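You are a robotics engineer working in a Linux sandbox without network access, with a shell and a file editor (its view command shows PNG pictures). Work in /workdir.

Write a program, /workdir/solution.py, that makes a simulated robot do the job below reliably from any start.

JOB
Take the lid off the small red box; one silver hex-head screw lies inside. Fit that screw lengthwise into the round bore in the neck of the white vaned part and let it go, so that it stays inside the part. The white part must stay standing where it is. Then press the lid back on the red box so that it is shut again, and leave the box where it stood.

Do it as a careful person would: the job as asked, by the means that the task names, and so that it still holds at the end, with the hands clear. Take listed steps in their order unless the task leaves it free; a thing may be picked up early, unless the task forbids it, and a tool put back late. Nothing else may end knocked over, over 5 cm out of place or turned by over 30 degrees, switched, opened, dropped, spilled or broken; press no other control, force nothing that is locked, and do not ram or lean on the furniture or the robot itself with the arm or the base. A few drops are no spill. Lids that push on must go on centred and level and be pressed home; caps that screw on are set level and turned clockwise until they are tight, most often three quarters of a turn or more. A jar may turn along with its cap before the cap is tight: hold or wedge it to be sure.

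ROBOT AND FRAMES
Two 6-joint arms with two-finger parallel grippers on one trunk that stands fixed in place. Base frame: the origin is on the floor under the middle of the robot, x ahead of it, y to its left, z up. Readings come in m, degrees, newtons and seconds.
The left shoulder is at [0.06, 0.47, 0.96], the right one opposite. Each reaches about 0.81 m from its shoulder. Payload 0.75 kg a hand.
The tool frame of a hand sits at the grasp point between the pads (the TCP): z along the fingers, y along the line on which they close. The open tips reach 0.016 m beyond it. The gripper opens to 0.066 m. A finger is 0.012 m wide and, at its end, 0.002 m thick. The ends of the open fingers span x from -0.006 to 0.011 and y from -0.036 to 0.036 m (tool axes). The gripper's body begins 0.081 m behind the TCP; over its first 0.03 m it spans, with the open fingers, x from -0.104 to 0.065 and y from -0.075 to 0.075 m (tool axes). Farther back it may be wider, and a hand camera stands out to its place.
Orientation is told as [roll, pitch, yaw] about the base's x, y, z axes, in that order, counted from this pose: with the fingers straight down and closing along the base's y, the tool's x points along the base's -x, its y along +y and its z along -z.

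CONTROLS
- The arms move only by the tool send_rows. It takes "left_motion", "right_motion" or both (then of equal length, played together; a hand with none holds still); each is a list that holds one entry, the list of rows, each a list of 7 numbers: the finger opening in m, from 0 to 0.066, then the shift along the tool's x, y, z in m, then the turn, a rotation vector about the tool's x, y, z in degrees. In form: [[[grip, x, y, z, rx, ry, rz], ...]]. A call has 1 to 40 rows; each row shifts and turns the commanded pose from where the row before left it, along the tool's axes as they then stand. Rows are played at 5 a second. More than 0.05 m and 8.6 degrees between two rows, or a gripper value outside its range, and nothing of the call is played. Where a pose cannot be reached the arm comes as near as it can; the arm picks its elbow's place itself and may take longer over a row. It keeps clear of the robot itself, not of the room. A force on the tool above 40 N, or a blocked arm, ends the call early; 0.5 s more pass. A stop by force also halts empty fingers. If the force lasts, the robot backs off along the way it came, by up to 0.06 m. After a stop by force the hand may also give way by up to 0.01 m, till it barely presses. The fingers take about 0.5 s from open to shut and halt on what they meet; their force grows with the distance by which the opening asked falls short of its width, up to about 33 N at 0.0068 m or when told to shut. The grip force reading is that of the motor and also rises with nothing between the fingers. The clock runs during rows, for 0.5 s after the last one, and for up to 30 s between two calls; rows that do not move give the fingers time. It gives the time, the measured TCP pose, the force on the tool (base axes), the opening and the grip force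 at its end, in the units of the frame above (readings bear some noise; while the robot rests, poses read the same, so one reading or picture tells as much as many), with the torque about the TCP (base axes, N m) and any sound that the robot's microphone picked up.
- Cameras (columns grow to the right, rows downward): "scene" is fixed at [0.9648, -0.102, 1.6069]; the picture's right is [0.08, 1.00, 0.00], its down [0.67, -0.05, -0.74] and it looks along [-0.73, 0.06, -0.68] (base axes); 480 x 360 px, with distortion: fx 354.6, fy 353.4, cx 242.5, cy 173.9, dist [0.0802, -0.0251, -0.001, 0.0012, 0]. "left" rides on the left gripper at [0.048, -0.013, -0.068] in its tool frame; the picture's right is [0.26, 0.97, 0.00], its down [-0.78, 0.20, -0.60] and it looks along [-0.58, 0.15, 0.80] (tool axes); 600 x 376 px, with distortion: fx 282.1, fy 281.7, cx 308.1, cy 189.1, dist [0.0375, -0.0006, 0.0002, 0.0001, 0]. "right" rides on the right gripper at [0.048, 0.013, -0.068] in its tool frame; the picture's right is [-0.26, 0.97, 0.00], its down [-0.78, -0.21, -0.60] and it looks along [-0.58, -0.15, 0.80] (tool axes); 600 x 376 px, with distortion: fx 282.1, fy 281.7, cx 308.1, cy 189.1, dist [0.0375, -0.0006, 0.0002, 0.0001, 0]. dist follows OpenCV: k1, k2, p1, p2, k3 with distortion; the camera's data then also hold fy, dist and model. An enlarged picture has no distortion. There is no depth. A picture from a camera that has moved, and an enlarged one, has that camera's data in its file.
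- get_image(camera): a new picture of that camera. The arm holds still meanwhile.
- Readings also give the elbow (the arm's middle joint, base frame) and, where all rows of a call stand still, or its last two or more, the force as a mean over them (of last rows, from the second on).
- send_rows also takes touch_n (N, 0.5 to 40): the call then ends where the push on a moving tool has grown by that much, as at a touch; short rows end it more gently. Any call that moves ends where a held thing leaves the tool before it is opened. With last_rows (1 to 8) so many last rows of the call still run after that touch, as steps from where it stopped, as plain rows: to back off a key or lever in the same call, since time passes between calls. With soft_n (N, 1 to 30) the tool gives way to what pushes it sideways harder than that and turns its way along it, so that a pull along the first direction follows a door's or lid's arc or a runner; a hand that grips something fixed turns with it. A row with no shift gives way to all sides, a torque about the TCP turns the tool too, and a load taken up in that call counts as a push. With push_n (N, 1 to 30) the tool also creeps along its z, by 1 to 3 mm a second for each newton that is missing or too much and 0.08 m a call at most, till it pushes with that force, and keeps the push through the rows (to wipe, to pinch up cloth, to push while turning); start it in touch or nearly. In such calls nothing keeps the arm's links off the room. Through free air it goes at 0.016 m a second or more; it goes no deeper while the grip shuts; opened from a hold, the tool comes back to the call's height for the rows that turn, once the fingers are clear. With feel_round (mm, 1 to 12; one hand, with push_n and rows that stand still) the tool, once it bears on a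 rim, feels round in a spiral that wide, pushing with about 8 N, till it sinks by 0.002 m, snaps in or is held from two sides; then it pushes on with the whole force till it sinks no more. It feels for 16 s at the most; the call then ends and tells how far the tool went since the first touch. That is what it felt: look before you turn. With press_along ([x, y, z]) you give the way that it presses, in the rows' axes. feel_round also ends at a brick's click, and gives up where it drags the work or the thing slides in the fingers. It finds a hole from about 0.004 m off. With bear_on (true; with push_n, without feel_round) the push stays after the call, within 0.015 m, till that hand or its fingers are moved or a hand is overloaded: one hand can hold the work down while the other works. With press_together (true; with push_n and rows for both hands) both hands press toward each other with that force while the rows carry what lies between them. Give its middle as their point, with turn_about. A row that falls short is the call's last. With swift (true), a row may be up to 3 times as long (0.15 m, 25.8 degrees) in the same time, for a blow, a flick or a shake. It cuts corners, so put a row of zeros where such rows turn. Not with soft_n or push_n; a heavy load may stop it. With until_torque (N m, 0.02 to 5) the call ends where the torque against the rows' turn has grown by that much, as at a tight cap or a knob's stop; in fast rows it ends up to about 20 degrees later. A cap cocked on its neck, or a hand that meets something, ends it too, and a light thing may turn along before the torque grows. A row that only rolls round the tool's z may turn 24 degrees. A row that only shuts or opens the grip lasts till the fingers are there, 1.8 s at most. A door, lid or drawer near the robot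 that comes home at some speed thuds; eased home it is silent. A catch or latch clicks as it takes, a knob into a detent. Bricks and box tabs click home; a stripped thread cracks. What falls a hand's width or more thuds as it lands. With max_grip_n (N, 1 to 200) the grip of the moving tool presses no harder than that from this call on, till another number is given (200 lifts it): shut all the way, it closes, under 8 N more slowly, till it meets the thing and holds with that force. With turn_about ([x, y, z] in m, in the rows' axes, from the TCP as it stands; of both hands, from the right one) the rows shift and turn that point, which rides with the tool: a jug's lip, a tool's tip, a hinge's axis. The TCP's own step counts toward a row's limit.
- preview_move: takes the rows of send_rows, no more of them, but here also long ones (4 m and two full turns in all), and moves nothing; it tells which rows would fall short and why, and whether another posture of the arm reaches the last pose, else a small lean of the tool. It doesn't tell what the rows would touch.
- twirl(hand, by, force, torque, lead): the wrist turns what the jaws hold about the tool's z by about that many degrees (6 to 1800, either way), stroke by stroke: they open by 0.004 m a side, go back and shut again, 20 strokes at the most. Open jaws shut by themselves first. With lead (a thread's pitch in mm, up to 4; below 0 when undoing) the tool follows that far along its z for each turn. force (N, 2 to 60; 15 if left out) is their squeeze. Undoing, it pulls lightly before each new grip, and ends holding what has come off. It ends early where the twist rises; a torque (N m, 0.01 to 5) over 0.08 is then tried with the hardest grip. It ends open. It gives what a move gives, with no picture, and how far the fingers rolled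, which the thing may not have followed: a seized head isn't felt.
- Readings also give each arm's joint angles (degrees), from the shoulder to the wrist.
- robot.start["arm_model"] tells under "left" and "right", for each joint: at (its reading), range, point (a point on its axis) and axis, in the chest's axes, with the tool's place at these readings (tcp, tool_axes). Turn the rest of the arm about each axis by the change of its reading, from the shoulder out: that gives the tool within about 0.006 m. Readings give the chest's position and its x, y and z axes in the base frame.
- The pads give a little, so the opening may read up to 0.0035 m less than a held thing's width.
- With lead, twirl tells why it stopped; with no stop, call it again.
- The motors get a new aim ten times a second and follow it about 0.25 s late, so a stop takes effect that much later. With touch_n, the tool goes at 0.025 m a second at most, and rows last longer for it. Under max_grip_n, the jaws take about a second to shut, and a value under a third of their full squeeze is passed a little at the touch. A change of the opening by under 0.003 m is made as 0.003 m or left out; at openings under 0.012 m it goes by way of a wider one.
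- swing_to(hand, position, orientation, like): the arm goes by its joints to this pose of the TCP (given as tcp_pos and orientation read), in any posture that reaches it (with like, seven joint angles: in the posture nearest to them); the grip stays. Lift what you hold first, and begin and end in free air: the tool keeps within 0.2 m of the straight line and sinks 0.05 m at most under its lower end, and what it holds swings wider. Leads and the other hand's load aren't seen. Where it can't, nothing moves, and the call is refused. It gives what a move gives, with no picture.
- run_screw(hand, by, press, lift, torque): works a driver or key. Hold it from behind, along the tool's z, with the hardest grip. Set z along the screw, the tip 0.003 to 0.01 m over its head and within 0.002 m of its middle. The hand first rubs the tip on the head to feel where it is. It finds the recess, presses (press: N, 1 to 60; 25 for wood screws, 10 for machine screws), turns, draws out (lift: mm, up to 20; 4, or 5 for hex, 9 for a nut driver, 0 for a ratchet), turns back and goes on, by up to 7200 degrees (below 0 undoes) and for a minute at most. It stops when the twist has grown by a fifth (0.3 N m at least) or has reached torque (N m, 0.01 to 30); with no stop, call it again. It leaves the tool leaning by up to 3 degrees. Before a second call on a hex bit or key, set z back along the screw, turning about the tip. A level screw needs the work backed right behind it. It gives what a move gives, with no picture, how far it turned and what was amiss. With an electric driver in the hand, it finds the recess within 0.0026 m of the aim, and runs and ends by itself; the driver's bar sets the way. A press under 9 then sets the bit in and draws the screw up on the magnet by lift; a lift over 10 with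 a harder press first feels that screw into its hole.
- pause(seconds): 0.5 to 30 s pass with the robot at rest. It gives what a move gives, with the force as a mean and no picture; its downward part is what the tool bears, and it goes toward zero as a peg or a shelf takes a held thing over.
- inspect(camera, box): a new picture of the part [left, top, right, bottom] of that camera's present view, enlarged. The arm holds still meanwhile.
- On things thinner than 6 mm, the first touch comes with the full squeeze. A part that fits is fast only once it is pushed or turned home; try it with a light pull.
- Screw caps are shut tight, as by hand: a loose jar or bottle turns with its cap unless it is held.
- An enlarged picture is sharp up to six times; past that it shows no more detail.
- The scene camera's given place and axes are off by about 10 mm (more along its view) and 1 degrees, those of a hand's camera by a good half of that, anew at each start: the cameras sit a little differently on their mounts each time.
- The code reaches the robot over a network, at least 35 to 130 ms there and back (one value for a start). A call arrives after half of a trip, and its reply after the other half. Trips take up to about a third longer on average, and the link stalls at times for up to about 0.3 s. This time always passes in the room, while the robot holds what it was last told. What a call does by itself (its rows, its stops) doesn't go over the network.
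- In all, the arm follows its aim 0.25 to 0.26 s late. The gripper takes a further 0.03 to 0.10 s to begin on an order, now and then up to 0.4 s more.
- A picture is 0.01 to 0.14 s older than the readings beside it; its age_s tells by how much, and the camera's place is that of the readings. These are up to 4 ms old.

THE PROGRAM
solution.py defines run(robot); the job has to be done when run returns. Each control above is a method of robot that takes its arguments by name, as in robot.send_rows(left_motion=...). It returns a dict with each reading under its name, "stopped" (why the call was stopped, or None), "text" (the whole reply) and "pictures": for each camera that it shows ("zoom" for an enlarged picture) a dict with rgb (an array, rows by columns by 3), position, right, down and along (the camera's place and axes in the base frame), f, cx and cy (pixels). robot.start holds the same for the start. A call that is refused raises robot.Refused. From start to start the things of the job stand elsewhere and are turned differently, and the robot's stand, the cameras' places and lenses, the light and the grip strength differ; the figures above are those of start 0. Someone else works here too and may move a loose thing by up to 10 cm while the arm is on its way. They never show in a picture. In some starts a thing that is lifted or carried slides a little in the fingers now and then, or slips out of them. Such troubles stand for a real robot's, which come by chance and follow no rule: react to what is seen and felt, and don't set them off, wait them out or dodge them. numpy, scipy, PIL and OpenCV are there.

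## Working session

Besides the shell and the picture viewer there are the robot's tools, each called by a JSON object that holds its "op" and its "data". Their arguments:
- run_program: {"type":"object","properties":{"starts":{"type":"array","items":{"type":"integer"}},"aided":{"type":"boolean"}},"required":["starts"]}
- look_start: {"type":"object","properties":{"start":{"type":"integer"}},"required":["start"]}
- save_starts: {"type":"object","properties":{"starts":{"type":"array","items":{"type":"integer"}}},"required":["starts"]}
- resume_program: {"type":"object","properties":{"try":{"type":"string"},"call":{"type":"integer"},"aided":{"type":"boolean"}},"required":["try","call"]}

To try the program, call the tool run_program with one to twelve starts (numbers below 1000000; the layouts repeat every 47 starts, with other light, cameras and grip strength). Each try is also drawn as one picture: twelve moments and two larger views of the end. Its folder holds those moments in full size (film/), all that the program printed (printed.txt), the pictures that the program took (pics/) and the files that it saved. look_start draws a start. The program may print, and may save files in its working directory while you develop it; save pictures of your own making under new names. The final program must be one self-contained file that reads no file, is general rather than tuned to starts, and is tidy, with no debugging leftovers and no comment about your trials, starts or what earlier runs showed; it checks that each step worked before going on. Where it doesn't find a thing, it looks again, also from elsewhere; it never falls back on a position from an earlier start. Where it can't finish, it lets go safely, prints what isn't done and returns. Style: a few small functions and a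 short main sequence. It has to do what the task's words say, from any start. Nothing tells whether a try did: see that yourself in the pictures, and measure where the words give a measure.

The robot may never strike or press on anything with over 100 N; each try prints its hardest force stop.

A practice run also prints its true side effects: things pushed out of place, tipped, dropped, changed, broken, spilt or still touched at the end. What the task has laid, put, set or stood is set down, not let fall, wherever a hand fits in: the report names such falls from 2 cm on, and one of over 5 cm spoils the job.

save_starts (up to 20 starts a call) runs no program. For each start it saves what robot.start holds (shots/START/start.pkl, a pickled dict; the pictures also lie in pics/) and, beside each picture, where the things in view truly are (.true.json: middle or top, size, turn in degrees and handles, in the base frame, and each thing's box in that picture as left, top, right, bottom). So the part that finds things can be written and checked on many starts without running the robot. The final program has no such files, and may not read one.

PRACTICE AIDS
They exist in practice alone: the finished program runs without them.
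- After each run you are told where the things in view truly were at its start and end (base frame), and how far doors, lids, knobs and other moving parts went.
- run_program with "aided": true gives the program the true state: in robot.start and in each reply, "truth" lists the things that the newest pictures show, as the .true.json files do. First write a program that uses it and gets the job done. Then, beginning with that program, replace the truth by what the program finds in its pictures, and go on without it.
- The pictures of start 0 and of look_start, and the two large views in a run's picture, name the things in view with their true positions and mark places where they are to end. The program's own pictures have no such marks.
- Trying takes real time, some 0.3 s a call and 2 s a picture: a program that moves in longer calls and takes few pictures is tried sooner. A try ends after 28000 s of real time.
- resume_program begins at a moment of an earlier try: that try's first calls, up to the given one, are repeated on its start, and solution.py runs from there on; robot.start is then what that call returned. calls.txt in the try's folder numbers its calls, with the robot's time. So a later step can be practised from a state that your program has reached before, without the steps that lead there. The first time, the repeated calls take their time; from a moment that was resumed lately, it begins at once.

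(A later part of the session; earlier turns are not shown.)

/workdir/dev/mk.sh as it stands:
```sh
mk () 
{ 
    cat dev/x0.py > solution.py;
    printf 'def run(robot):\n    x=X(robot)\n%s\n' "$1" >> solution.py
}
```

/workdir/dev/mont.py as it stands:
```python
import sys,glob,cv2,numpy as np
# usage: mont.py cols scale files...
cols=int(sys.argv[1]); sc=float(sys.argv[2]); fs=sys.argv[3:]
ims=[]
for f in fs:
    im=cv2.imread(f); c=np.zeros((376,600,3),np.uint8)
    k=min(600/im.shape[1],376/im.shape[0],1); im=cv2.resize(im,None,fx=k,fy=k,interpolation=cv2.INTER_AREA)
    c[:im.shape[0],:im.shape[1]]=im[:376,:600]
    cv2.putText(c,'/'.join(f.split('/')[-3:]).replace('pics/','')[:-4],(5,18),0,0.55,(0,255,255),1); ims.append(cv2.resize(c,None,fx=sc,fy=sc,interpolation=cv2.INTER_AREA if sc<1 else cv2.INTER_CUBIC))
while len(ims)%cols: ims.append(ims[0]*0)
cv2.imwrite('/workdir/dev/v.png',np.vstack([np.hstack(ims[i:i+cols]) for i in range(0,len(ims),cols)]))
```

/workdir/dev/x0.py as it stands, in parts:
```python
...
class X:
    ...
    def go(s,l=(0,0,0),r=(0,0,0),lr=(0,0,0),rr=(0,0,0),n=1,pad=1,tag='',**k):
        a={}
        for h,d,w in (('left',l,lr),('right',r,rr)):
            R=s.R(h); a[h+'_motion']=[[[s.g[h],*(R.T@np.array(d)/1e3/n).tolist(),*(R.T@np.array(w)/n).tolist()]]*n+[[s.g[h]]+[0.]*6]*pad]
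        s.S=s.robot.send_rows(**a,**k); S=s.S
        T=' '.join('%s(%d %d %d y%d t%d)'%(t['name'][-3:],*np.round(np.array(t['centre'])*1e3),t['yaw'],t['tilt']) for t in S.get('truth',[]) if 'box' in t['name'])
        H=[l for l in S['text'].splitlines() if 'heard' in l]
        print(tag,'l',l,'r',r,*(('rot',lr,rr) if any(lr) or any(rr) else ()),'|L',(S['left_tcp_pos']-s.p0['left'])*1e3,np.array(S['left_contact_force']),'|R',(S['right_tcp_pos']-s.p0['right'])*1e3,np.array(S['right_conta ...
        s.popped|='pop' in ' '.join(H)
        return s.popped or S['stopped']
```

View /workdir/dev/v.png

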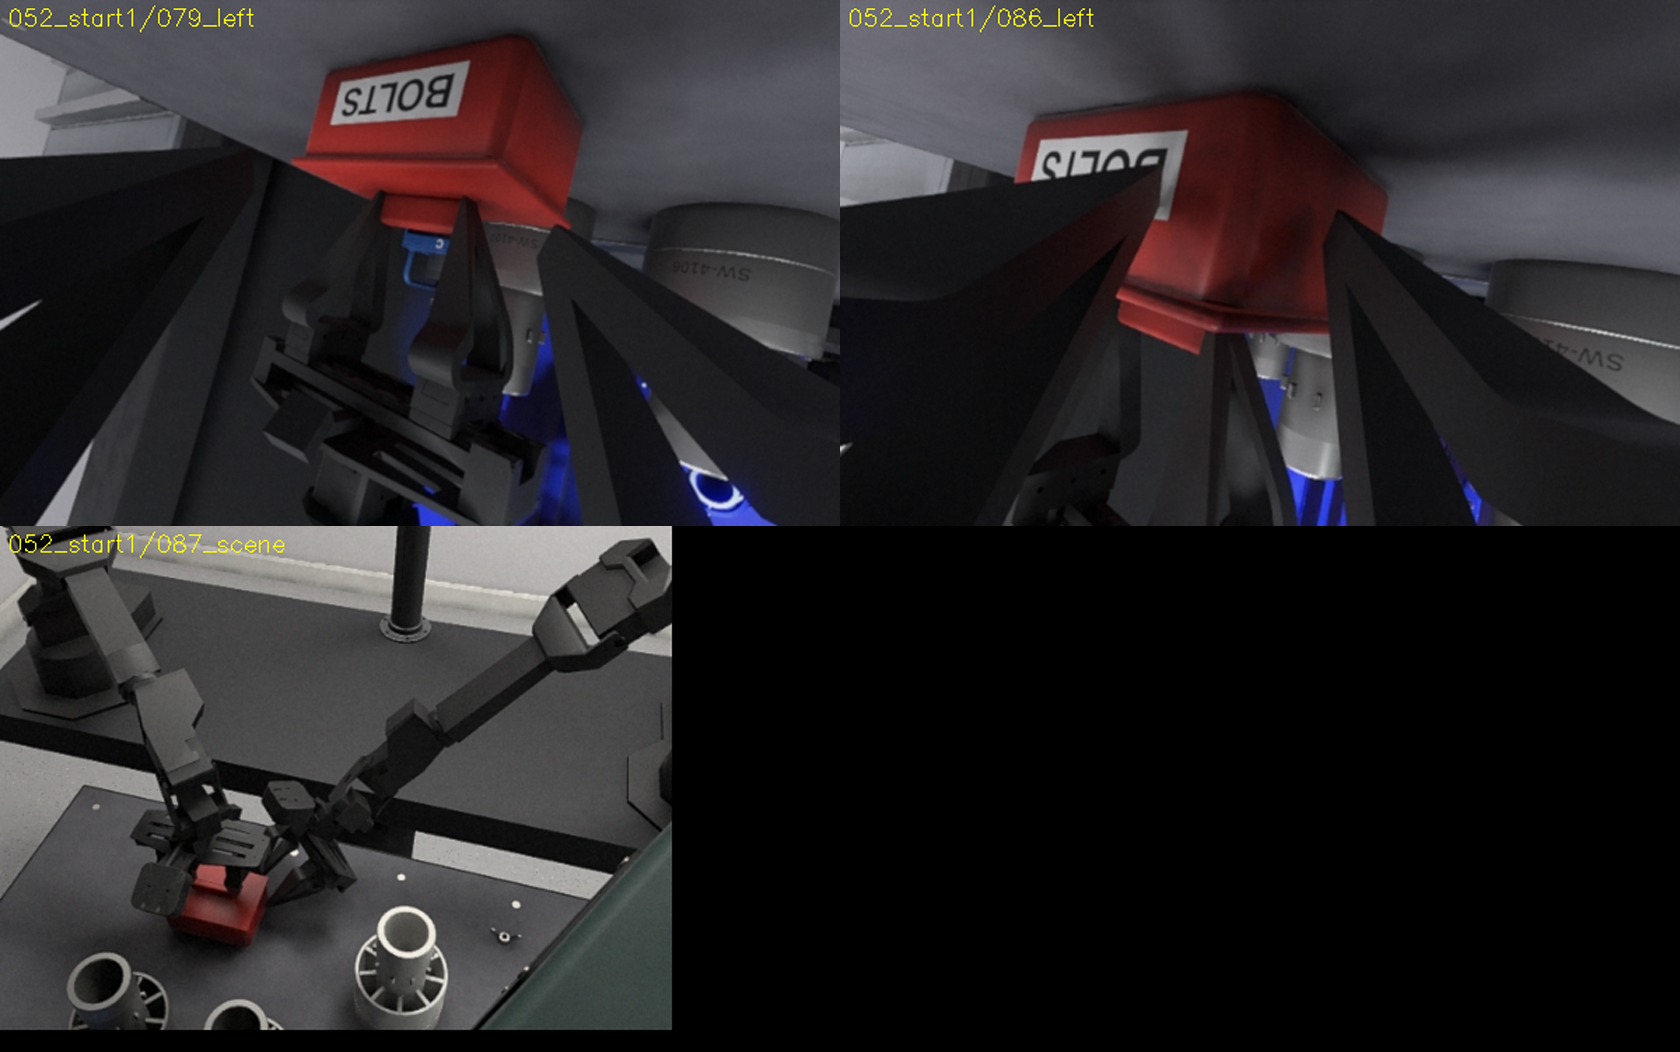

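```bash
cd /workdir; sed -i "s/T,H,S\['stopped'\] or '')/'w%.1f g%.0f'%(S['left_width']*1e3,S['left_grip_force']),T,H,S['stopped'] or '')/" dev/x0.py; . dev/mk.sh; mk "    x.g['left']=0.038
    for w in (0.034,0.030,0.026):
        x.g['left']=w
        if x.go(pad=3,tag=w): return
    for i in range(8):
        if x.go(r=(0,0,3)): break
    robot.get_image(camera='left')"
```

```text
(no output)
```

{"op": "resume_program", "data": {"try": "052_start1", "call": 65, "aided": true}}

```text
start 1: the program ran to its end; ended at 196 s after 12 calls; force stops 0; side effects: red box is still touched; red box/cap is still touched; picture: runs/053_start1/film.png
truly, at the start (base frame, m): parts box middle [0.38, -0.11, 0.802], turned -90.0 degrees; calibration master middle [0.433, 0.131, 0.86], turned 160.0 degrees; parts box lid middle [0.38, -0.11, 0.835], turned -90.0 degrees; wing nut middle [0.32, 0.24, 0.79], turned -90.0 degrees; swirler casting middle [0.56, -0.135, 0.86], turned 170.0 degrees; swirler casting middle [0.57, 0.005, 0.86], turned -170.0 degrees
truly, at the end (base frame, m): parts box middle [0.382, -0.117, 0.814], turned -91.0 degrees; calibration master middle [0.433, 0.131, 0.86], turned 160.0 degrees; parts box lid middle [0.382, -0.116, 0.846], turned -91.0 degrees; swirler casting middle [0.56, -0.135, 0.86], turned 170.0 degrees; swirler casting middle [0.57, 0.005, 0.86], turned -170.0 degrees; wing nut middle [0.32, 0.24, 0.79], turned -90.0 degrees; blue component rack middle [0.735, -0.185, 0.83], turned -90.0 degrees; swirler casting middle [0.735, -0.308, 0.864], turned 180.0 degrees
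0.034 l (0, 0, 0) r (0, 0, 0) |L [-0.6  0.2  0.1] [  4.2 -10.5  -9.2] |R [0.4 0.  0.1] [ 2.2  1.1 -0.5] w34.3 g0 box(382 -111 803 y-90 t0) lid(382 -111 836 y-90 t0) [] 
0.03 l (0, 0, 0) r (0, 0, 0) |L [-1.5  0.2 -0.3] [ 2.1 -7.4 -8.2] |R [ 1.7 -0.6  0.4] [2.1 1.4 0. ] w28.2 g1 box(383 -112 803 y-90 t0) lid(383 -112 836 y-90 t0) [] 
0.026 l (0, 0, 0) r (0, 0, 0) |L [-1.1 -0.1  0.6] [  3.3 -13.5  -8.5] |R [ 2.9 -1.6  0.2] [4.3 0.7 0.4] w25.8 g1 box(384 -113 803 y-90 t0) lid(384 -113 836 y-90 t0) [] 
 l (0, 0, 0) r (0, 0, 3) |L [-1.1 -0.1  0.8] [  3.  -11.3  -8.3] |R [ 2.7 -1.7  0.3] [ 4.2  1.9 -4.1] w25.8 g2 box(384 -113 803 y-90 t0) lid(384 -113 836 y-90 t0) [] 
 l (0, 0, 0) r (0, 0, 3) |L [-1.8 -0.6  1.2] [  1.  -10.9  -8.1] |R [ 1.8 -2.4  0.9] [-0.7 -2.9 -5.6] w25.8 g1 box(383 -114 804 y-90 t0) lid(383 -114 836 y-90 t0) [] 
 l (0, 0, 0) r (0, 0, 3) |L [-2.  -1.   1.9] [  1.1 -10.5  -6. ] |R [ 1.7 -2.3  2.1] [-0.6 -2.9 -8.9] w25.8 g2 box(383 -114 805 y-90 t0) lid(383 -114 838 y-90 t0) [] 
 l (0, 0, 0) r (0, 0, 3) |L [-2.3 -1.2  2.1] [  1.1 -10.2  -7.3] |R [ 1.4 -2.7  2.6] [ 1.4 -2.4 -8.9] w25.8 g2 box(382 -115 805 y-91 t1) lid(382 -114 838 y-90 t1) [] 
 l (0, 0, 0) r (0, 0, 3) |L [-2.4 -1.1  2.9] [-0.2 -8.8 -7. ] |R [ 1.3 -3.4  4.2] [  0.8  -0.9 -10.6] w25.8 g1 box(382 -115 807 y-91 t1) lid(382 -115 840 y-91 t1) [] 
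 l (0, 0, 0) r (0, 0, 3) |L [-2.4 -1.1  3.1] [-0.4 -9.5 -5.8] |R [ 1.2 -3.6  5.1] [  1.4  -0.6 -10.4] w25.8 g2 box(382 -116 808 y-91 t1) lid(382 -115 841 y-91 t1) [] 
 l (0, 0, 0) r (0, 0, 3) |L [-2.6 -1.3  3.3] [-0.8 -8.4 -5.7] |R [ 0.7 -4.2  6.7] [  3.4   1.4 -11.6] w25.8 g1 box(382 -117 809 y-91 t1) lid(382 -116 842 y-91 t1) [] 
 l (0, 0, 0) r (0, 0, 3) |L [-2.5 -1.3  3.4] [ 1.  -7.9 -6.5] |R [ 0.5 -4.7 10.8] [  3.    1.  -10.3] w25.5 g1 box(382 -117 813 y-91 t2) lid(382 -116 846 y-91 t2) []
```

```bash
cd /workdir; . dev/mk.sh; mk "    x.g['left']=0.03
    x.go(pad=3)
    for i in range(4):
        if x.go(l=(2,-2,-1),r=(-2,2,0)): return
    x.g['left']=0.022
    if x.go(pad=3): return
    for i in range(8):
        if x.go(r=(0,0,3),l=(0,0,-1.5)): break
    robot.get_image(camera='left')"
```

```text
(no output)
```

{"op": "resume_program", "data": {"try": "052_start1", "call": 65, "aided": true}}

```text
start 1: the program ran to its end; ended at 199 s after 15 calls; force stops 0; side effects: red box is still touched; red box/cap is still touched; picture: runs/054_start1/film.png
truly, at the start (base frame, m): parts box middle [0.38, -0.11, 0.802], turned -90.0 degrees; calibration master middle [0.433, 0.131, 0.86], turned 160.0 degrees; parts box lid middle [0.38, -0.11, 0.835], turned -90.0 degrees; wing nut middle [0.32, 0.24, 0.79], turned -90.0 degrees; swirler casting middle [0.56, -0.135, 0.86], turned 170.0 degrees; swirler casting middle [0.57, 0.005, 0.86], turned -170.0 degrees
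truly, at the end (base frame, m): parts box middle [0.389, -0.123, 0.811], turned -93.0 degrees; calibration master middle [0.433, 0.131, 0.86], turned 160.0 degrees; parts box lid middle [0.384, -0.121, 0.843], turned -93.0 degrees; swirler casting middle [0.56, -0.135, 0.86], turned 170.0 degrees; swirler casting middle [0.57, 0.005, 0.86], turned -170.0 degrees; wing nut middle [0.32, 0.24, 0.79], turned -90.0 degrees; blue component rack middle [0.735, -0.185, 0.83], turned -90.0 degrees; swirler casting middle [0.735, -0.308, 0.864], turned 180.0 degrees
 l (0, 0, 0) r (0, 0, 0) |L [-1.3  0.3 -0.3] [ 3.  -7.2 -8. ] |R [ 1.5 -0.8  0.1] [1.8 1.6 0.4] w28.6 g1 box(383 -112 803 y-90 t0) lid(383 -112 836 y-90 t0) [] 
 l (2, -2, -1) r (-2, 2, 0) |L [-1.1 -0.3  0.2] [-3.  -0.1 -2.9] |R [ 1.6 -0.7  0.2] [ 1.4 -2.3  0. ] w28.6 g1 box(383 -112 803 y-90 t0) lid(383 -112 836 y-90 t0) [] 
 l (2, -2, -1) r (-2, 2, 0) |L [-0.8 -0.4  0.3] [-9.2 11.1 -0.9] |R [ 1.9 -0.9  0.4] [ 1.3 -4.4  0. ] w28.6 g1 box(383 -112 803 y-90 t0) lid(383 -112 836 y-90 t0) [] 
 l (2, -2, -1) r (-2, 2, 0) |L [ 1.1 -1.8  2.4] [-13.8  18.7   3.8] |R [ 2.9 -1.6  0.8] [ 3.9 -6.5 -0.3] w28.9 g2 box(385 -113 803 y-91 t1) lid(384 -113 836 y-91 t1) [] 
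 l (2, -2, -1) r (-2, 2, 0) |L [ 2.6 -3.7  2.1] [-15.2  20.5   6.6] |R [ 4.3 -2.8  1. ] [ 3.8 -9.9 -0.6] w28.9 g2 box(386 -115 804 y-91 t1) lid(386 -114 837 y-91 t1) [] 
 l (0, 0, 0) r (0, 0, 0) |L [ 3.4 -4.2  2.4] [-12.3  16.1   5.8] |R [ 6.3 -5.2  1.2] [ 5.7 -9.9  0.3] w24.1 g10 box(389 -117 804 y-91 t1) lid(388 -116 837 y-91 t1) [] 
 l (0, 0, -1.5) r (0, 0, 3) |L [ 3.4 -4.6  2.5] [-13.2  17.1   7.9] |R [ 6.1 -5.7  1.4] [  3.  -11.8  -2.5] w24.1 g10 box(388 -117 804 y-91 t2) lid(388 -117 837 y-91 t1) [] 
 l (0, 0, -1.5) r (0, 0, 3) |L [ 3.  -5.   2.2] [-14.6  19.3   9.5] |R [ 5.6 -6.2  1.7] [  5.9 -10.1  -3.9] w24.1 g10 box(388 -118 804 y-91 t2) lid(387 -118 837 y-91 t2) [] 
 l (0, 0, -1.5) r (0, 0, 3) |L [ 3.2 -5.8  2.4] [-12.2  16.4   6.1] |R [ 5.2 -7.1  2.5] [  4.8 -10.   -6. ] w23.8 g10 box(388 -119 805 y-91 t2) lid(387 -118 838 y-91 t2) [] 
 l (0, 0, -1.5) r (0, 0, 3) |L [ 3.1 -6.3  2.4] [-13.7  17.9  10.4] |R [ 4.7 -7.5  3.1] [ 6.5 -8.5 -7. ] w23.8 g10 box(388 -120 806 y-92 t3) lid(386 -119 839 y-92 t3) [] 
 l (0, 0, -1.5) r (0, 0, 3) |L [ 3.3 -6.8  2.4] [-14.8  20.3  10.8] |R [ 4.5 -7.9  3.5] [ 6.1 -7.8 -7.8] w23.8 g9 box(388 -121 807 y-92 t4) lid(386 -119 839 y-92 t4) [] 
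 l (0, 0, -1.5) r (0, 0, 3) |L [ 3.  -7.9  2.4] [-14.4  19.2  11.3] |R [ 3.8 -8.7  4.7] [ 8.5 -6.2 -9.9] w23.5 g9 box(388 -122 807 y-92 t5) lid(385 -120 840 y-92 t5) [] 
 l (0, 0, -1.5) r (0, 0, 3) |L [ 3.2 -8.6  2.4] [-11.3  17.2  12.3] |R [ 3.2 -9.3  5.8] [  7.5  -7.7 -10.5] w23.5 g8 box(388 -123 809 y-92 t6) lid(385 -121 841 y-92 t6) [] 
 l (0, 0, -1.5) r (0, 0, 3) |L [ 4.5 -8.6  2.2] [-13.5  17.8  12. ] |R [ 2.7 -9.3  7.7] [  6.2  -9.2 -12.4] w23.1 g8 box(389 -123 810 y-93 t9) lid(384 -121 843 y-93 t9) []
```

```bash
cd /workdir; . dev/mk.sh; mk "    robot.get_image(camera='left'); robot.get_image(camera='right')
    for i in range(10):
        if x.go(l=(0,0,2)): break
    robot.get_image(camera='left')"
```

```text
(no output)
```

{"op": "resume_program", "data": {"try": "022_start1", "call": 63, "aided": true}}

```text
start 1: the program ran to its end; ended at 194 s after 13 calls; force stops 0; side effects: red box is still touched; red box/cap is still touched; picture: runs/055_start1/film.png
truly, at the start (base frame, m): parts box middle [0.38, -0.11, 0.802], turned -90.0 degrees; calibration master middle [0.433, 0.131, 0.86], turned 160.0 degrees; parts box lid middle [0.38, -0.11, 0.835], turned -90.0 degrees; wing nut middle [0.32, 0.24, 0.79], turned -90.0 degrees; swirler casting middle [0.56, -0.135, 0.86], turned 170.0 degrees; swirler casting middle [0.57, 0.005, 0.86], turned -170.0 degrees
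truly, at the end (base frame, m): parts box middle [0.383, -0.113, 0.803], turned -90.0 degrees; calibration master middle [0.433, 0.131, 0.86], turned 160.0 degrees; parts box lid middle [0.383, -0.113, 0.835], turned -90.0 degrees; swirler casting middle [0.56, -0.135, 0.86], turned 170.0 degrees; swirler casting middle [0.57, 0.005, 0.86], turned -170.0 degrees; wing nut middle [0.32, 0.24, 0.79], turned -90.0 degrees; blue component rack middle [0.735, -0.185, 0.83], turned -90.0 degrees
 l (0, 0, 2) r (0, 0, 0) |L [ 0.2 -0.3 -0.2] [-9.1 16.9  4.8] |R [ 0.1 -0.3 -0.1] [ 2.1 -0.4 -0.1] w0.0 g20 box(383 -113 803 y-90 t0) lid(383 -113 835 y-90 t0) [] 
 l (0, 0, 2) r (0, 0, 0) |L [ 0.1 -0.4 -0.3] [-2.8  9.8  1.5] |R [ 0.2 -0.4 -0.1] [ 2.  -0.9  0.8] w0.0 g20 box(383 -113 803 y-90 t0) lid(383 -113 835 y-90 t0) [] 
 l (0, 0, 2) r (0, 0, 0) |L [-0.7 -0.3 -1. ] [-2.2  7.6 -1. ] |R [ 0.2 -0.5  0. ] [ 2.5 -1.3  0.5] w0.0 g21 box(383 -113 803 y-90 t0) lid(383 -113 835 y-90 t0) [] 
 l (0, 0, 2) r (0, 0, 0) |L [-1.5 -0.5 -1.5] [-0.5  3.6 -4.1] |R [ 0.1 -0.5  0. ] [ 0.5 -1.5  0.4] w0.0 g20 box(383 -113 803 y-90 t0) lid(383 -113 835 y-90 t0) [] 
 l (0, 0, 2) r (0, 0, 0) |L [-1.9 -0.5 -1.8] [ 2.6  1.2 -4.9] |R [ 0.1 -0.5  0. ] [ 0.8 -1.4 -0.1] w0.0 g20 box(383 -113 803 y-90 t0) lid(383 -113 835 y-90 t0) [] 
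 l (0, 0, 2) r (0, 0, 0) |L [-2.4 -0.6 -2.2] [ 3.1 -1.4 -6.2] |R [ 0.1 -0.5  0. ] [ 1.3 -1.4  0.3] w0.0 g20 box(383 -113 803 y-90 t0) lid(383 -113 835 y-90 t0) [] 
 l (0, 0, 2) r (0, 0, 0) |L [-2.9 -0.6 -2.5] [ 3.1 -2.  -8.9] |R [ 0.1 -0.5  0. ] [ 1.  -1.7  0.4] w0.0 g20 box(383 -113 803 y-90 t0) lid(383 -113 835 y-90 t0) [] 
 l (0, 0, 2) r (0, 0, 0) |L [-3.8 -0.4 -2.8] [  5.9  -7.4 -11. ] |R [ 0.  -0.5  0. ] [ 1.  -0.9  0.4] w0.0 g20 box(383 -113 803 y-90 t0) lid(383 -113 835 y-90 t0) [] 
 l (0, 0, 2) r (0, 0, 0) |L [-3.8 -0.6 -1.3] [  5.2  -7.4 -11.3] |R [ 0.  -0.5  0. ] [ 2.  -1.6  0.6] w0.0 g20 box(383 -113 803 y-90 t0) lid(383 -113 835 y-90 t0) [] 
 l (0, 0, 2) r (0, 0, 0) |L [-3.8 -0.5 -0.2] [  5.8  -7.  -10.5] |R [ 0.  -0.5  0. ] [ 1.5 -2.4  0.7] w0.0 g20 box(383 -113 803 y-90 t0) lid(383 -113 835 y-90 t0) []
```

```bash
cd /workdir; ls runs/055_start1/pics; python3 dev/mont.py 2 1.4 $(ls runs/055_start1/pics/*_left.png | head -1) $(ls runs/055_start1/pics/*_right.png | head -1) $(ls runs/035_start1/pics/*_left.png | tail -2)
```

```text
087_left.json
087_left.png
088_right.json
088_right.png
100_left.json
100_left.png
```

View /workdir/dev/v.png

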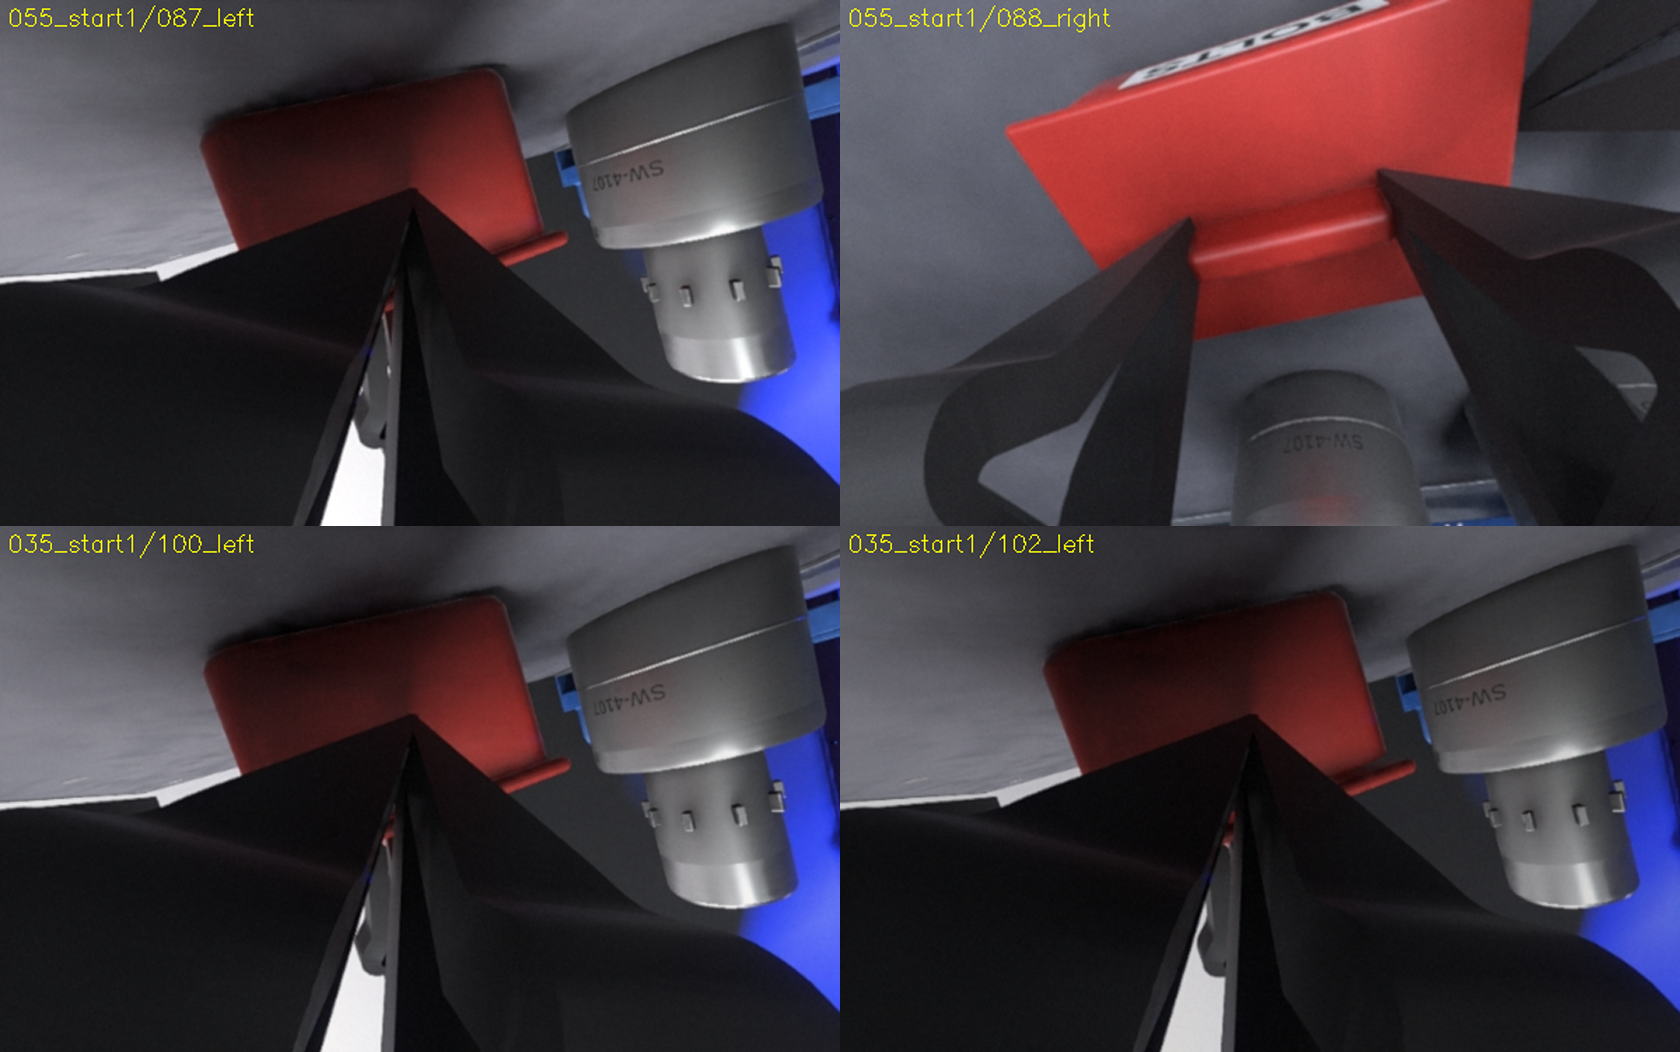

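```bash
cd /workdir; . dev/mk.sh; mk "    x.go(l=(4,-3,0))
    for i in range(10):
        if x.go(l=(0,0,2)): break
    robot.get_image(camera='left')"
```

```text
(no output)
```

{"op": "resume_program", "data": {"try": "055_start1", "call": 76, "aided": true}}

```text
start 1: the program ran to its end; ended at 205 s after 12 calls; force stops 0; side effects: red box is still touched; red box/cap is still touched; picture: runs/056_start1/film.png
truly, at the start (base frame, m): parts box middle [0.38, -0.11, 0.802], turned -90.0 degrees; calibration master middle [0.433, 0.131, 0.86], turned 160.0 degrees; parts box lid middle [0.38, -0.11, 0.835], turned -90.0 degrees; wing nut middle [0.32, 0.24, 0.79], turned -90.0 degrees; swirler casting middle [0.56, -0.135, 0.86], turned 170.0 degrees; swirler casting middle [0.57, 0.005, 0.86], turned -170.0 degrees
truly, at the end (base frame, m): parts box middle [0.382, -0.114, 0.803], turned -90.0 degrees; calibration master middle [0.433, 0.131, 0.86], turned 160.0 degrees; parts box lid middle [0.382, -0.114, 0.836], turned -90.0 degrees; swirler casting middle [0.56, -0.135, 0.86], turned 170.0 degrees; swirler casting middle [0.57, 0.005, 0.86], turned -170.0 degrees; wing nut middle [0.32, 0.24, 0.79], turned -90.0 degrees; blue component rack middle [0.735, -0.185, 0.83], turned -90.0 degrees
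 l (4, -3, 0) r (0, 0, 0) |L [ 2.2 -0.2  0.8] [-5.1 10.8 -6.1] |R [ 0.  -0.1  0. ] [ 1.3 -1.3 -0.1] w0.0 g20 box(383 -113 803 y-90 t0) lid(383 -113 835 y-90 t0) [] 
 l (0, 0, 2) r (0, 0, 0) |L [ 2.4 -0.2  1. ] [-3.7  8.7 -6.4] |R [ 0.  -0.2  0. ] [ 0.6 -2.2 -0.7] w0.0 g21 box(383 -114 803 y-90 t0) lid(383 -113 835 y-90 t0) [] 
 l (0, 0, 2) r (0, 0, 0) |L [ 2.5 -0.3  1.2] [ 0.3  2.8 -9.3] |R [ 0.  -0.3  0. ] [ 0.8 -2.6  0.1] w0.0 g21 box(383 -114 803 y-90 t0) lid(383 -114 835 y-90 t0) [] 
 l (0, 0, 2) r (0, 0, 0) |L [ 2.6 -0.6  2.2] [ -0.5   0.3 -10.3] |R [ 0.  -0.3  0. ] [ 1.  -2.8 -0.3] w0.0 g20 box(383 -114 803 y-90 t0) lid(383 -114 836 y-90 t0) [] 
 l (0, 0, 2) r (0, 0, 0) |L [ 2.6 -0.5  4. ] [  1.    1.5 -10.8] |R [ 0.1 -0.4  0. ] [ 0.1 -2.6 -0.1] w0.0 g20 box(383 -114 803 y-90 t0) lid(383 -114 836 y-90 t0) [] 
 l (0, 0, 2) r (0, 0, 0) |L [ 2.7 -0.8  5.8] [ 0.8  0.8 -9.6] |R [ 0.1 -0.4  0. ] [ 0.6 -2.7  0.3] w0.0 g20 box(383 -114 803 y-90 t0) lid(383 -114 836 y-90 t0) [] 
 l (0, 0, 2) r (0, 0, 0) |L [ 3.2 -0.9  8.4] [  3.6  -3.4 -11.3] |R [ 0.1 -0.5  0. ] [ 0.4 -3.5 -0.9] w0.0 g21 box(383 -114 803 y-90 t0) lid(383 -114 836 y-90 t0) [] 
 l (0, 0, 2) r (0, 0, 0) |L [ 3.5 -0.7 10.8] [  2.9  -0.6 -10.5] |R [ 0.  -0.4  0. ] [ 0.9 -2.9 -0.6] w0.0 g20 box(383 -114 803 y-90 t0) lid(383 -114 836 y-90 t0) [] 
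 l (0, 0, 2) r (0, 0, 0) |L [ 3.5 -0.5 11.1] [  5.4  -3.  -12.5] |R [ 0.  -0.4  0.1] [ 0.7 -2.2 -0.5] w0.0 g21 box(383 -114 803 y-90 t0) lid(383 -114 836 y-90 t0) [] 
 l (0, 0, 2) r (0, 0, 0) |L [ 3.4 -0.4 11.2] [  5.8  -4.8 -13.2] |R [-0.1 -0.3  0.1] [ 0.5 -2.8 -0.6] w0.0 g21 box(383 -114 803 y-90 t0) lid(383 -114 836 y-90 t0) [] 
 l (0, 0, 2) r (0, 0, 0) |L [ 3.2 -0.4 11.2] [  7.   -7.6 -14. ] |R [-0.3 -0.1  0.2] [-0.5 -1.6  0. ] w0.0 g20 box(382 -114 803 y-90 t0) lid(382 -114 836 y-90 t0) []
```

```bash
cd /workdir; for r in 035 034 028 049 037 038; do echo == $r; cut -c1-210 runs/${r}_start1/printed.txt | head -14; done
```

```text
== 035
 l (0, 0, 0) r (0, 0.5, 0) |L [ 0.1 -0.3  0.1] [-8.6 17.5  6.1] |R [ 0.  -0.3  0. ] [-6.2 -9.4 -0.6] box(382 -113 803 y-90 t0) lid(382 -113 835 y-90 t0) [] 
 l (0, 0, 0) r (0, 0.5, 0) |L [ 0.2 -0.5  0.2] [-7.3 16.3  4.8] |R [ 0.  -0.5  0.1] [-5.5 -8.3 -0.4] box(383 -113 803 y-90 t0) lid(383 -113 836 y-90 t0) [] 
 l (0, 0, 0) r (0, 0.5, 0) |L [ 0.3 -0.4  0.2] [-7.5 14.8  5.4] |R [ 0.1 -0.5  0.4] [ -7.6 -11.2   0.3] box(383 -114 803 y-90 t0) lid(383 -113 836 y-90 t0) [] 
 l (0, 0, 0) r (0, 0.5, 0) |L [ 0.4 -0.6  0.3] [-7.1 15.3  5.1] |R [ 0.2 -0.6  0.4] [ -6.9 -10.3  -0.1] box(383 -114 803 y-90 t0) lid(383 -114 836 y-90 t0) [] 
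 l (0, 0, 0) r (0, 0.5, 0) |L [ 0.4 -0.7  0.3] [-6.2 13.8  4.1] |R [ 0.3 -0.7  0.5] [ -7.3 -13.2   1.4] box(383 -114 803 y-90 t0) lid(383 -114 836 y-90 t0) [] 
 l (0, 0, 0) r (0, 0.5, 0) |L [ 0.5 -0.9  0.3] [-5.7 13.1  4.4] |R [ 0.5 -0.9  1.1] [-10.6 -15.4  -0.1] box(383 -114 804 y-90 t0) lid(383 -114 836 y-90 t0) [] 
 l (0, 0, 0) r (0, 0.5, 0) |L [ 0.5 -0.9  0.3] [-6.4 13.2  4.6] |R [ 0.8 -0.9  1.2] [ -8.2 -15.4  -0.2] box(384 -114 804 y-90 t0) lid(384 -114 837 y-90 t0) [] 
 l (0, 0, 0) r (0, 0.5, 0) |L [ 0.5 -1.3  0.7] [-5.8 12.8  4.6] |R [ 1.4 -0.3  1.6] [ -9.3 -16.1  -0.7] box(384 -114 803 y-89 t1) lid(384 -113 837 y-90 t0) ['heard: pop'] 
== 034
 l (0, 20, 0) r (0, 0, 0) |L [ -5.2  13.9 -12.1] [  7.3 -11.8  -6.8] |R [-1.2  1.   0. ] [ 1.8  1.5 -0.1] box(381 -112 803 y-90 t0) lid(381 -112 835 y-90 t0) [] 
 l (0, 0, 0) r (0, 2, 0) |L [ -5.3  14.2 -12.1] [  5.6 -11.6  -7. ] |R [-1.3  3.   1.5] [-7.2 -9.6  0.6] box(381 -110 804 y-90 t0) lid(381 -110 837 y-90 t0) [] 
 l (0, 0, 0) r (0, 2, 0) |L [ -5.3  14.4 -12.1] [ 5.3 -8.8 -6.9] |R [-0.6  4.3  3. ] [ -8.4 -11.6  -1.8] box(382 -108 806 y-90 t0) lid(382 -108 838 y-90 t0) [] 
 l (0, 0, 0) r (0, 2, 0) |L [ -5.5  14.4 -12. ] [ 4.4 -9.6 -6.6] |R [-0.9  7.7  5.7] [-10.4 -12.9  -1.2] box(382 -105 808 y-90 t1) lid(382 -105 841 y-90 t1) [] 
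 l (0, 0, 0) r (0, 2, 0) |L [ -5.5  14.5 -11.8] [ 3.5 -7.3 -6.2] |R [ 0.  10.5  6.5] [-11.9 -13.2  -1.3] box(383 -102 809 y-90 t1) lid(382 -102 842 y-90 t1) [] 
 l (0, 0, 0) r (0, 2, 0) |L [ -5.5  14.6 -11.6] [ 4.2 -7.5 -5.7] |R [-0.5 11.7  6.1] [-11.6 -13.1  -1.2] box(382 -101 808 y-90 t1) lid(382 -101 841 y-90 t1) [] 
 l (0, 0, 0) r (0, 0, -4) |L [ -5.5  14.7 -11.5] [ 3.9 -6.5 -6.4] |R [-0.4 12.3  4.9] [-2.6 -4.3  2.8] box(382 -100 807 y-90 t1) lid(382 -100 840 y-90 t1) [] 
 l (0, 0, 0) r (0, 0, -4) |L [ -5.4  14.8 -11.6] [ 3.1 -5.9 -6.1] |R [ 0.4 13.1  1.6] [1.9 2.5 4.3] box(383 -99 804 y-90 t1) lid(383 -99 837 y-90 t1) [] 
 l (0, 0, 0) r (0, 0, -4) |L [ -5.3  14.8 -11.4] [ 3.2 -4.8 -5.8] |R [ 0.7 13.7  1. ] [ 0.4 -0.4  9.1] box(383 -98 803 y-90 t1) lid(383 -99 836 y-90 t1) [] 
 l (0, 0, 0) r (0, 0, -4) |L [ -5.3  14.9 -11.3] [ 3.1 -5.  -4.6] |R [ 1.2 14.   0.6] [ 2.8  3.6 16.9] box(384 -98 803 y-90 t1) lid(384 -99 836 y-90 t1) [] 
 l (0, 0, 0) r (0, -3, 1) |L [ -5.3  14.9 -11.1] [ 2.4 -4.5 -5. ] |R [ 1.1 13.9  0.6] [ 6.   9.6 14.9] box(384 -98 803 y-90 t1) lid(384 -99 836 y-90 t1) [] 
 l (0, 0, 0) r (0, -3, 1) |L [ -5.1  15.1 -11. ] [ 3.6 -3.7 -4.3] |R [ 0.9 13.2  0.8] [ 9.4 13.4 12.7] box(384 -98 803 y-89 t1) lid(384 -99 836 y-89 t1) [] 
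 l (0, 0, 0) r (0, -3, 1) |L [ -5.1  15.1 -10.8] [ 1.9 -4.1 -5.1] |R [ 0.5 10.5  1.1] [ 9.1 12.3 12.9] box(383 -101 803 y-89 t1) lid(383 -102 836 y-89 t1) [] 
 l (0, 0, 0) r (0, -3, 1) |L [ -5.1  15.1 -10.6] [ 2.2 -4.1 -4.9] |R [-0.1  6.9  0.7] [ 9.8 13.  11.6] box(383 -105 803 y-89 t1) lid(383 -105 836 y-89 t1) [] 
== 028
 l (0, 0, 0) r (0, 0, 0) |L [ 0.3 -0.4  0.2] [-9.  16.6  6. ] |R [ 0.2 -0.4 -0.1] [ 1.6 -2.1 -0.6] box(383 -113 803 y-90 t0) lid(383 -113 835 y-90 t0) [] 
 l (0, 0, 0) r (0, 0, 1.5) |L [ 0.3 -0.7  0.1] [-7.8 16.6  5.4] |R [-0.2 -0.8  0.1] [-2.6 -5.5 -3.2] box(382 -114 803 y-90 t0) lid(382 -114 836 y-90 t0) [] 
 l (0, 0, 0) r (0, 0, 1.5) |L [ 0.  -1.2  0.3] [-8.1 14.7  4.9] |R [-0.5 -1.3  0.3] [-2.6 -6.7 -3.7] box(382 -114 803 y-90 t0) lid(382 -114 836 y-90 t0) [] 
 l (0, 0, 0) r (0, 0, 1.5) |L [-0.7 -1.7  0.4] [-7.1 14.2  4.4] |R [-1.1 -1.8  0.7] [-2.9 -4.7 -3.3] box(381 -115 803 y-90 t1) lid(382 -115 836 y-90 t1) [] 
 l (0, 0, 0) r (0, 0, 1.5) |L [-1.1 -2.2  0.5] [-7.  12.1  4.7] |R [-1.5 -2.2  1. ] [-2.9 -5.2 -5.3] box(381 -115 803 y-90 t1) lid(381 -115 836 y-90 t1) [] 
 l (0, 0, 0) r (0, 0, 1.5) |L [-1.  -2.6  0.7] [-5.9 11.6  4. ] |R [-1.8 -2.5  1.2] [ 0.8 -2.4 -3.9] box(381 -116 804 y-90 t1) lid(381 -115 836 y-90 t1) [] 
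 l (0, 0, 0) r (0, 0, 1.5) |L [-1.4 -3.1  0.8] [-5.7 10.6  4. ] |R [-2.1 -2.8  1.5] [-4.  -5.8 -7. ] box(380 -116 804 y-90 t1) lid(381 -116 837 y-90 t1) [] 
 l (0, 0, 0) r (0, 0, 1.5) |L [-1.6 -3.3  1. ] [-4.8 11.4  4.6] |R [-1.9 -3.1  1.9] [-1.2 -2.5 -6.8] box(380 -116 804 y-90 t1) lid(381 -116 837 y-90 t1) [] 
 l (0, 0, 0) r (0, 0, 1.5) |L [-1.7 -3.5  1. ] [-4.1 10.3  4. ] |R [-2.1 -3.3  2.2] [-1.7 -2.1 -7. ] box(380 -117 805 y-90 t1) lid(380 -116 837 y-90 t1) [] 
== 049
 l (0, -3, -1) r (0, 0, 0) |L [ 1.7 -0.9 -2.5] [-7.8 21.6  6.8] |R [ 0.7 -1.   0. ] [ 2.3 -1.8 -0.3] box(383 -114 803 y-90 t0) lid(383 -114 835 y-90 t0) [] 
 l (0, -3, -1) r (0, 0, 0) |L [ 2.7 -2.1 -4.6] [-9.2 22.3  6.4] |R [ 1.4 -2.   0.2] [ 3.5 -2.2  1.8] box(384 -115 803 y-90 t0) lid(384 -115 835 y-90 t0) [] 
 l (0, -3, -1) r (0, 0, 0) |L [ 3.9 -3.  -6.8] [-8.9 24.4  5.2] |R [ 1.8 -2.9  0.2] [ 2.9 -3.2  0.5] box(385 -116 803 y-90 t0) lid(385 -116 836 y-90 t0) [] 
 l (0, 0, -0.5) r (0, 0.5, 2) |L [ 3.2 -4.4 -6.4] [-9.4 23.   6.2] |R [ 1.9 -3.9  0.5] [-1.  -7.5 -1.2] box(384 -117 803 y-90 t0) lid(384 -117 836 y-90 t1) [] 
 l (0, 0, -0.5) r (0, 0.5, 2) |L [ 2.2 -5.4 -6.3] [-8.6 17.6  7.1] |R [ 1.3 -4.4  0.7] [ -4.8 -11.1  -3.8] box(384 -118 803 y-90 t1) lid(384 -118 836 y-90 t1) [] 
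 l (0, 0, -0.5) r (0, 0.5, 2) |L [ 1.4 -6.2 -7. ] [-8.2 19.5  6.3] |R [ 0.8 -4.9  1.1] [ -6.4 -13.2  -4.5] box(383 -119 804 y-90 t1) lid(383 -118 837 y-90 t1) [] 
 l (0, 0, -0.5) r (0, 0.5, 2) |L [ 0.9 -6.6 -7. ] [-7.5 19.   7.7] |R [ 0.5 -6.   1.5] [ -5.6 -11.9  -5.2] box(383 -120 804 y-90 t1) lid(383 -119 837 y-90 t1) [] 
 l (0, 0, -0.5) r (0, 0.5, 2) |L [ 0.9 -6.7 -7.5] [-7.6 17.3  6.9] |R [ 0.4 -5.8  2.1] [ -4.3 -11.5  -5.1] box(383 -120 805 y-90 t1) lid(383 -119 838 y-90 t1) [] 
 l (0, 0, -0.5) r (0, 0.5, 2) |L [ 0.8 -6.7 -8.4] [-6.6 17.1  7.3] |R [ 0.7 -5.7  3.8] [ -5.3 -12.9  -5.4] box(383 -120 806 y-90 t2) lid(383 -119 839 y-90 t2) [] 
 l (0, 0, -0.5) r (0, 0.5, 2) |L [ 0.7 -6.7 -9.3] [-5.9 16.5  7.3] |R [ 1.2 -5.4  5.5] [ 0.1 -6.7 -4.5] box(383 -119 808 y-90 t2) lid(384 -119 841 y-90 t2) [] 
 l (0, 0, -0.5) r (0, 0.5, 2) |L [ 0.8 -6.9 -9.2] [-5.7 15.5  7. ] |R [ 0.9 -5.6  6. ] [ -4.1 -11.5  -5.7] box(383 -120 809 y-90 t2) lid(384 -119 841 y-90 t2) [] 
 l (0, 0, -0.5) r (0, 0.5, 2) |L [  0.7  -7.1 -10.6] [-6.3 16.7  7.8] |R [ 0.9 -5.4  7.6] [ -3.7 -10.4  -7.3] box(383 -119 810 y-90 t2) lid(384 -118 843 y-90 t2) [] 
 l (0, 0, -0.5) r (0, 0.5, 2) |L [  0.8  -7.1 -11. ] [-5.1 15.8  8.4] |R [ 1.4 -5.2  9.3] [ -3.5 -12.3  -7.3] box(384 -119 812 y-90 t2) lid(384 -118 845 y-90 t2) [] 
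 l (0, 0, -0.5) r (0, 0.5, 2) |L [  0.9  -7.3 -11. ] [-4.6 16.5  6.9] |R [ 1.  -5.2 10. ] [ -1.6 -10.   -8.2] box(383 -120 813 y-90 t2) lid(384 -118 845 y-90 t2) [] 
== 037
 l (0, -3, 0) r (0, 3, 0) |L [ 2.1 -2.   3.2] [-3.4 16.3 -4.7] |R [ 0.7 -2.   0.2] [-11.4 -19.8  -2.2] box(383 -115 805 y-90 t1) lid(383 -114 838 y-90 t1) [] 
 l (0, -3, 0) r (0, 3, 0) |L [ 3.8 -2.9  4.5] [-6.4 20.4 -2.7] |R [ 3.5 -2.5  1.7] [-13.  -24.8  -0.6] box(386 -115 806 y-90 t1) lid(386 -115 839 y-90 t1) [] 
 l (0, 0, -3) r (0, 0, 0) |L [ 4.8 -4.   6. ] [-7.3 23.9  2.5] |R [ 4.7 -3.5  1.8] [-11.1 -25.1   0.3] box(388 -117 806 y-90 t1) lid(387 -116 839 y-90 t1) [] 
 l (0, 0, -3) r (0, 0, 0) |L [ 5.2 -4.5  6.7] [-5.1 19.   3.7] |R [ 5.1 -3.8  1.8] [-10.3 -23.8   0.1] box(388 -117 806 y-90 t1) lid(388 -116 839 y-90 t1) [] 
 l (0, 0, -3) r (0, 0, 0) |L [ 4.  -7.2  7.6] [-7.5 19.6  5.3] |R [ 5.9 -2.7  3. ] [ -4.5 -16.6   1.9] box(391 -120 802 y-82 t0) lid(387 -115 841 y-87 t1) ['heard: pop'] 
== 038
 l (0, -3, 0) r (0, 3, 0) |L [ 2.1 -2.   3.2] [-3.4 16.3 -4.7] |R [ 0.7 -2.   0.2] [-11.4 -19.8  -2.2] box(383 -115 805 y-90 t1) lid(383 -114 838 y-90 t1) [] 
 l (0, -3, 0) r (0, 3, 0) |L [ 3.8 -2.9  4.5] [-6.4 20.4 -2.7] |R [ 3.5 -2.5  1.7] [-13.  -24.8  -0.6] box(386 -115 806 y-90 t1) lid(386 -115 839 y-90 t1) [] 
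 l (0, 0, 0) r (0, 0, 2) |L [ 4.  -3.2  5. ] [-5.  20.6 -2.9] |R [ 4.3 -3.1  1.8] [ -9.4 -21.3  -0.6] box(387 -116 806 y-90 t1) lid(387 -115 839 y-90 t1) [] 
 l (0, 0, 0) r (0, 0, 2) |L [ 4.2 -3.6  5.4] [-4.6 17.5 -3. ] |R [ 4.1 -3.   2.7] [-11.5 -24.2  -1.7] box(387 -116 807 y-90 t1) lid(387 -115 840 y-90 t1) [] 
 l (0, 0, 0) r (0, 0, 2) |L [ 4.4 -3.8  5.9] [-4.2 17.7 -2.8] |R [ 4.  -3.3  2.9] [ -4.6 -16.9  -1.8] box(387 -116 807 y-90 t2) lid(387 -116 840 y-90 t2) [] 
 l (0, 0, 0) r (0, 0, 2) |L [ 4.4 -4.1  6.4] [-2.6 15.7 -2.6] |R [ 3.8 -3.5  3.2] [ -9.  -19.9  -3.2] box(387 -117 808 y-90 t2) lid(387 -116 840 y-90 t2) [] 
 l (0, 0, 0) r (0, 0, 2) |L [ 4.5 -4.5  6.8] [-2.  14.8 -3.5] |R [ 3.7 -3.8  3.6] [ -6.8 -18.5  -4.2] box(386 -117 808 y-90 t2) lid(386 -116 841 y-90 t2) [] 
 l (0, 0, 0) r (0, 0, 2) |L [ 4.5 -5.   7.1] [-2.2 14.1 -3.4] |R [ 3.2 -4.2  3.9] [ -4.9 -14.9  -4.1] box(386 -118 808 y-90 t2) lid(386 -117 841 y-90 t2) [] 
 l (0, 0, 0) r (0, 0, 2) |L [ 2.6 -6.4  7.4] [-2.2 12.6 -3.1] |R [ 4.4 -2.9  6.5] [ -4.1 -14.8  -0.1] box(388 -120 808 y-84 t6) lid(388 -115 843 y-91 t5) ['heard: pop'] 
```

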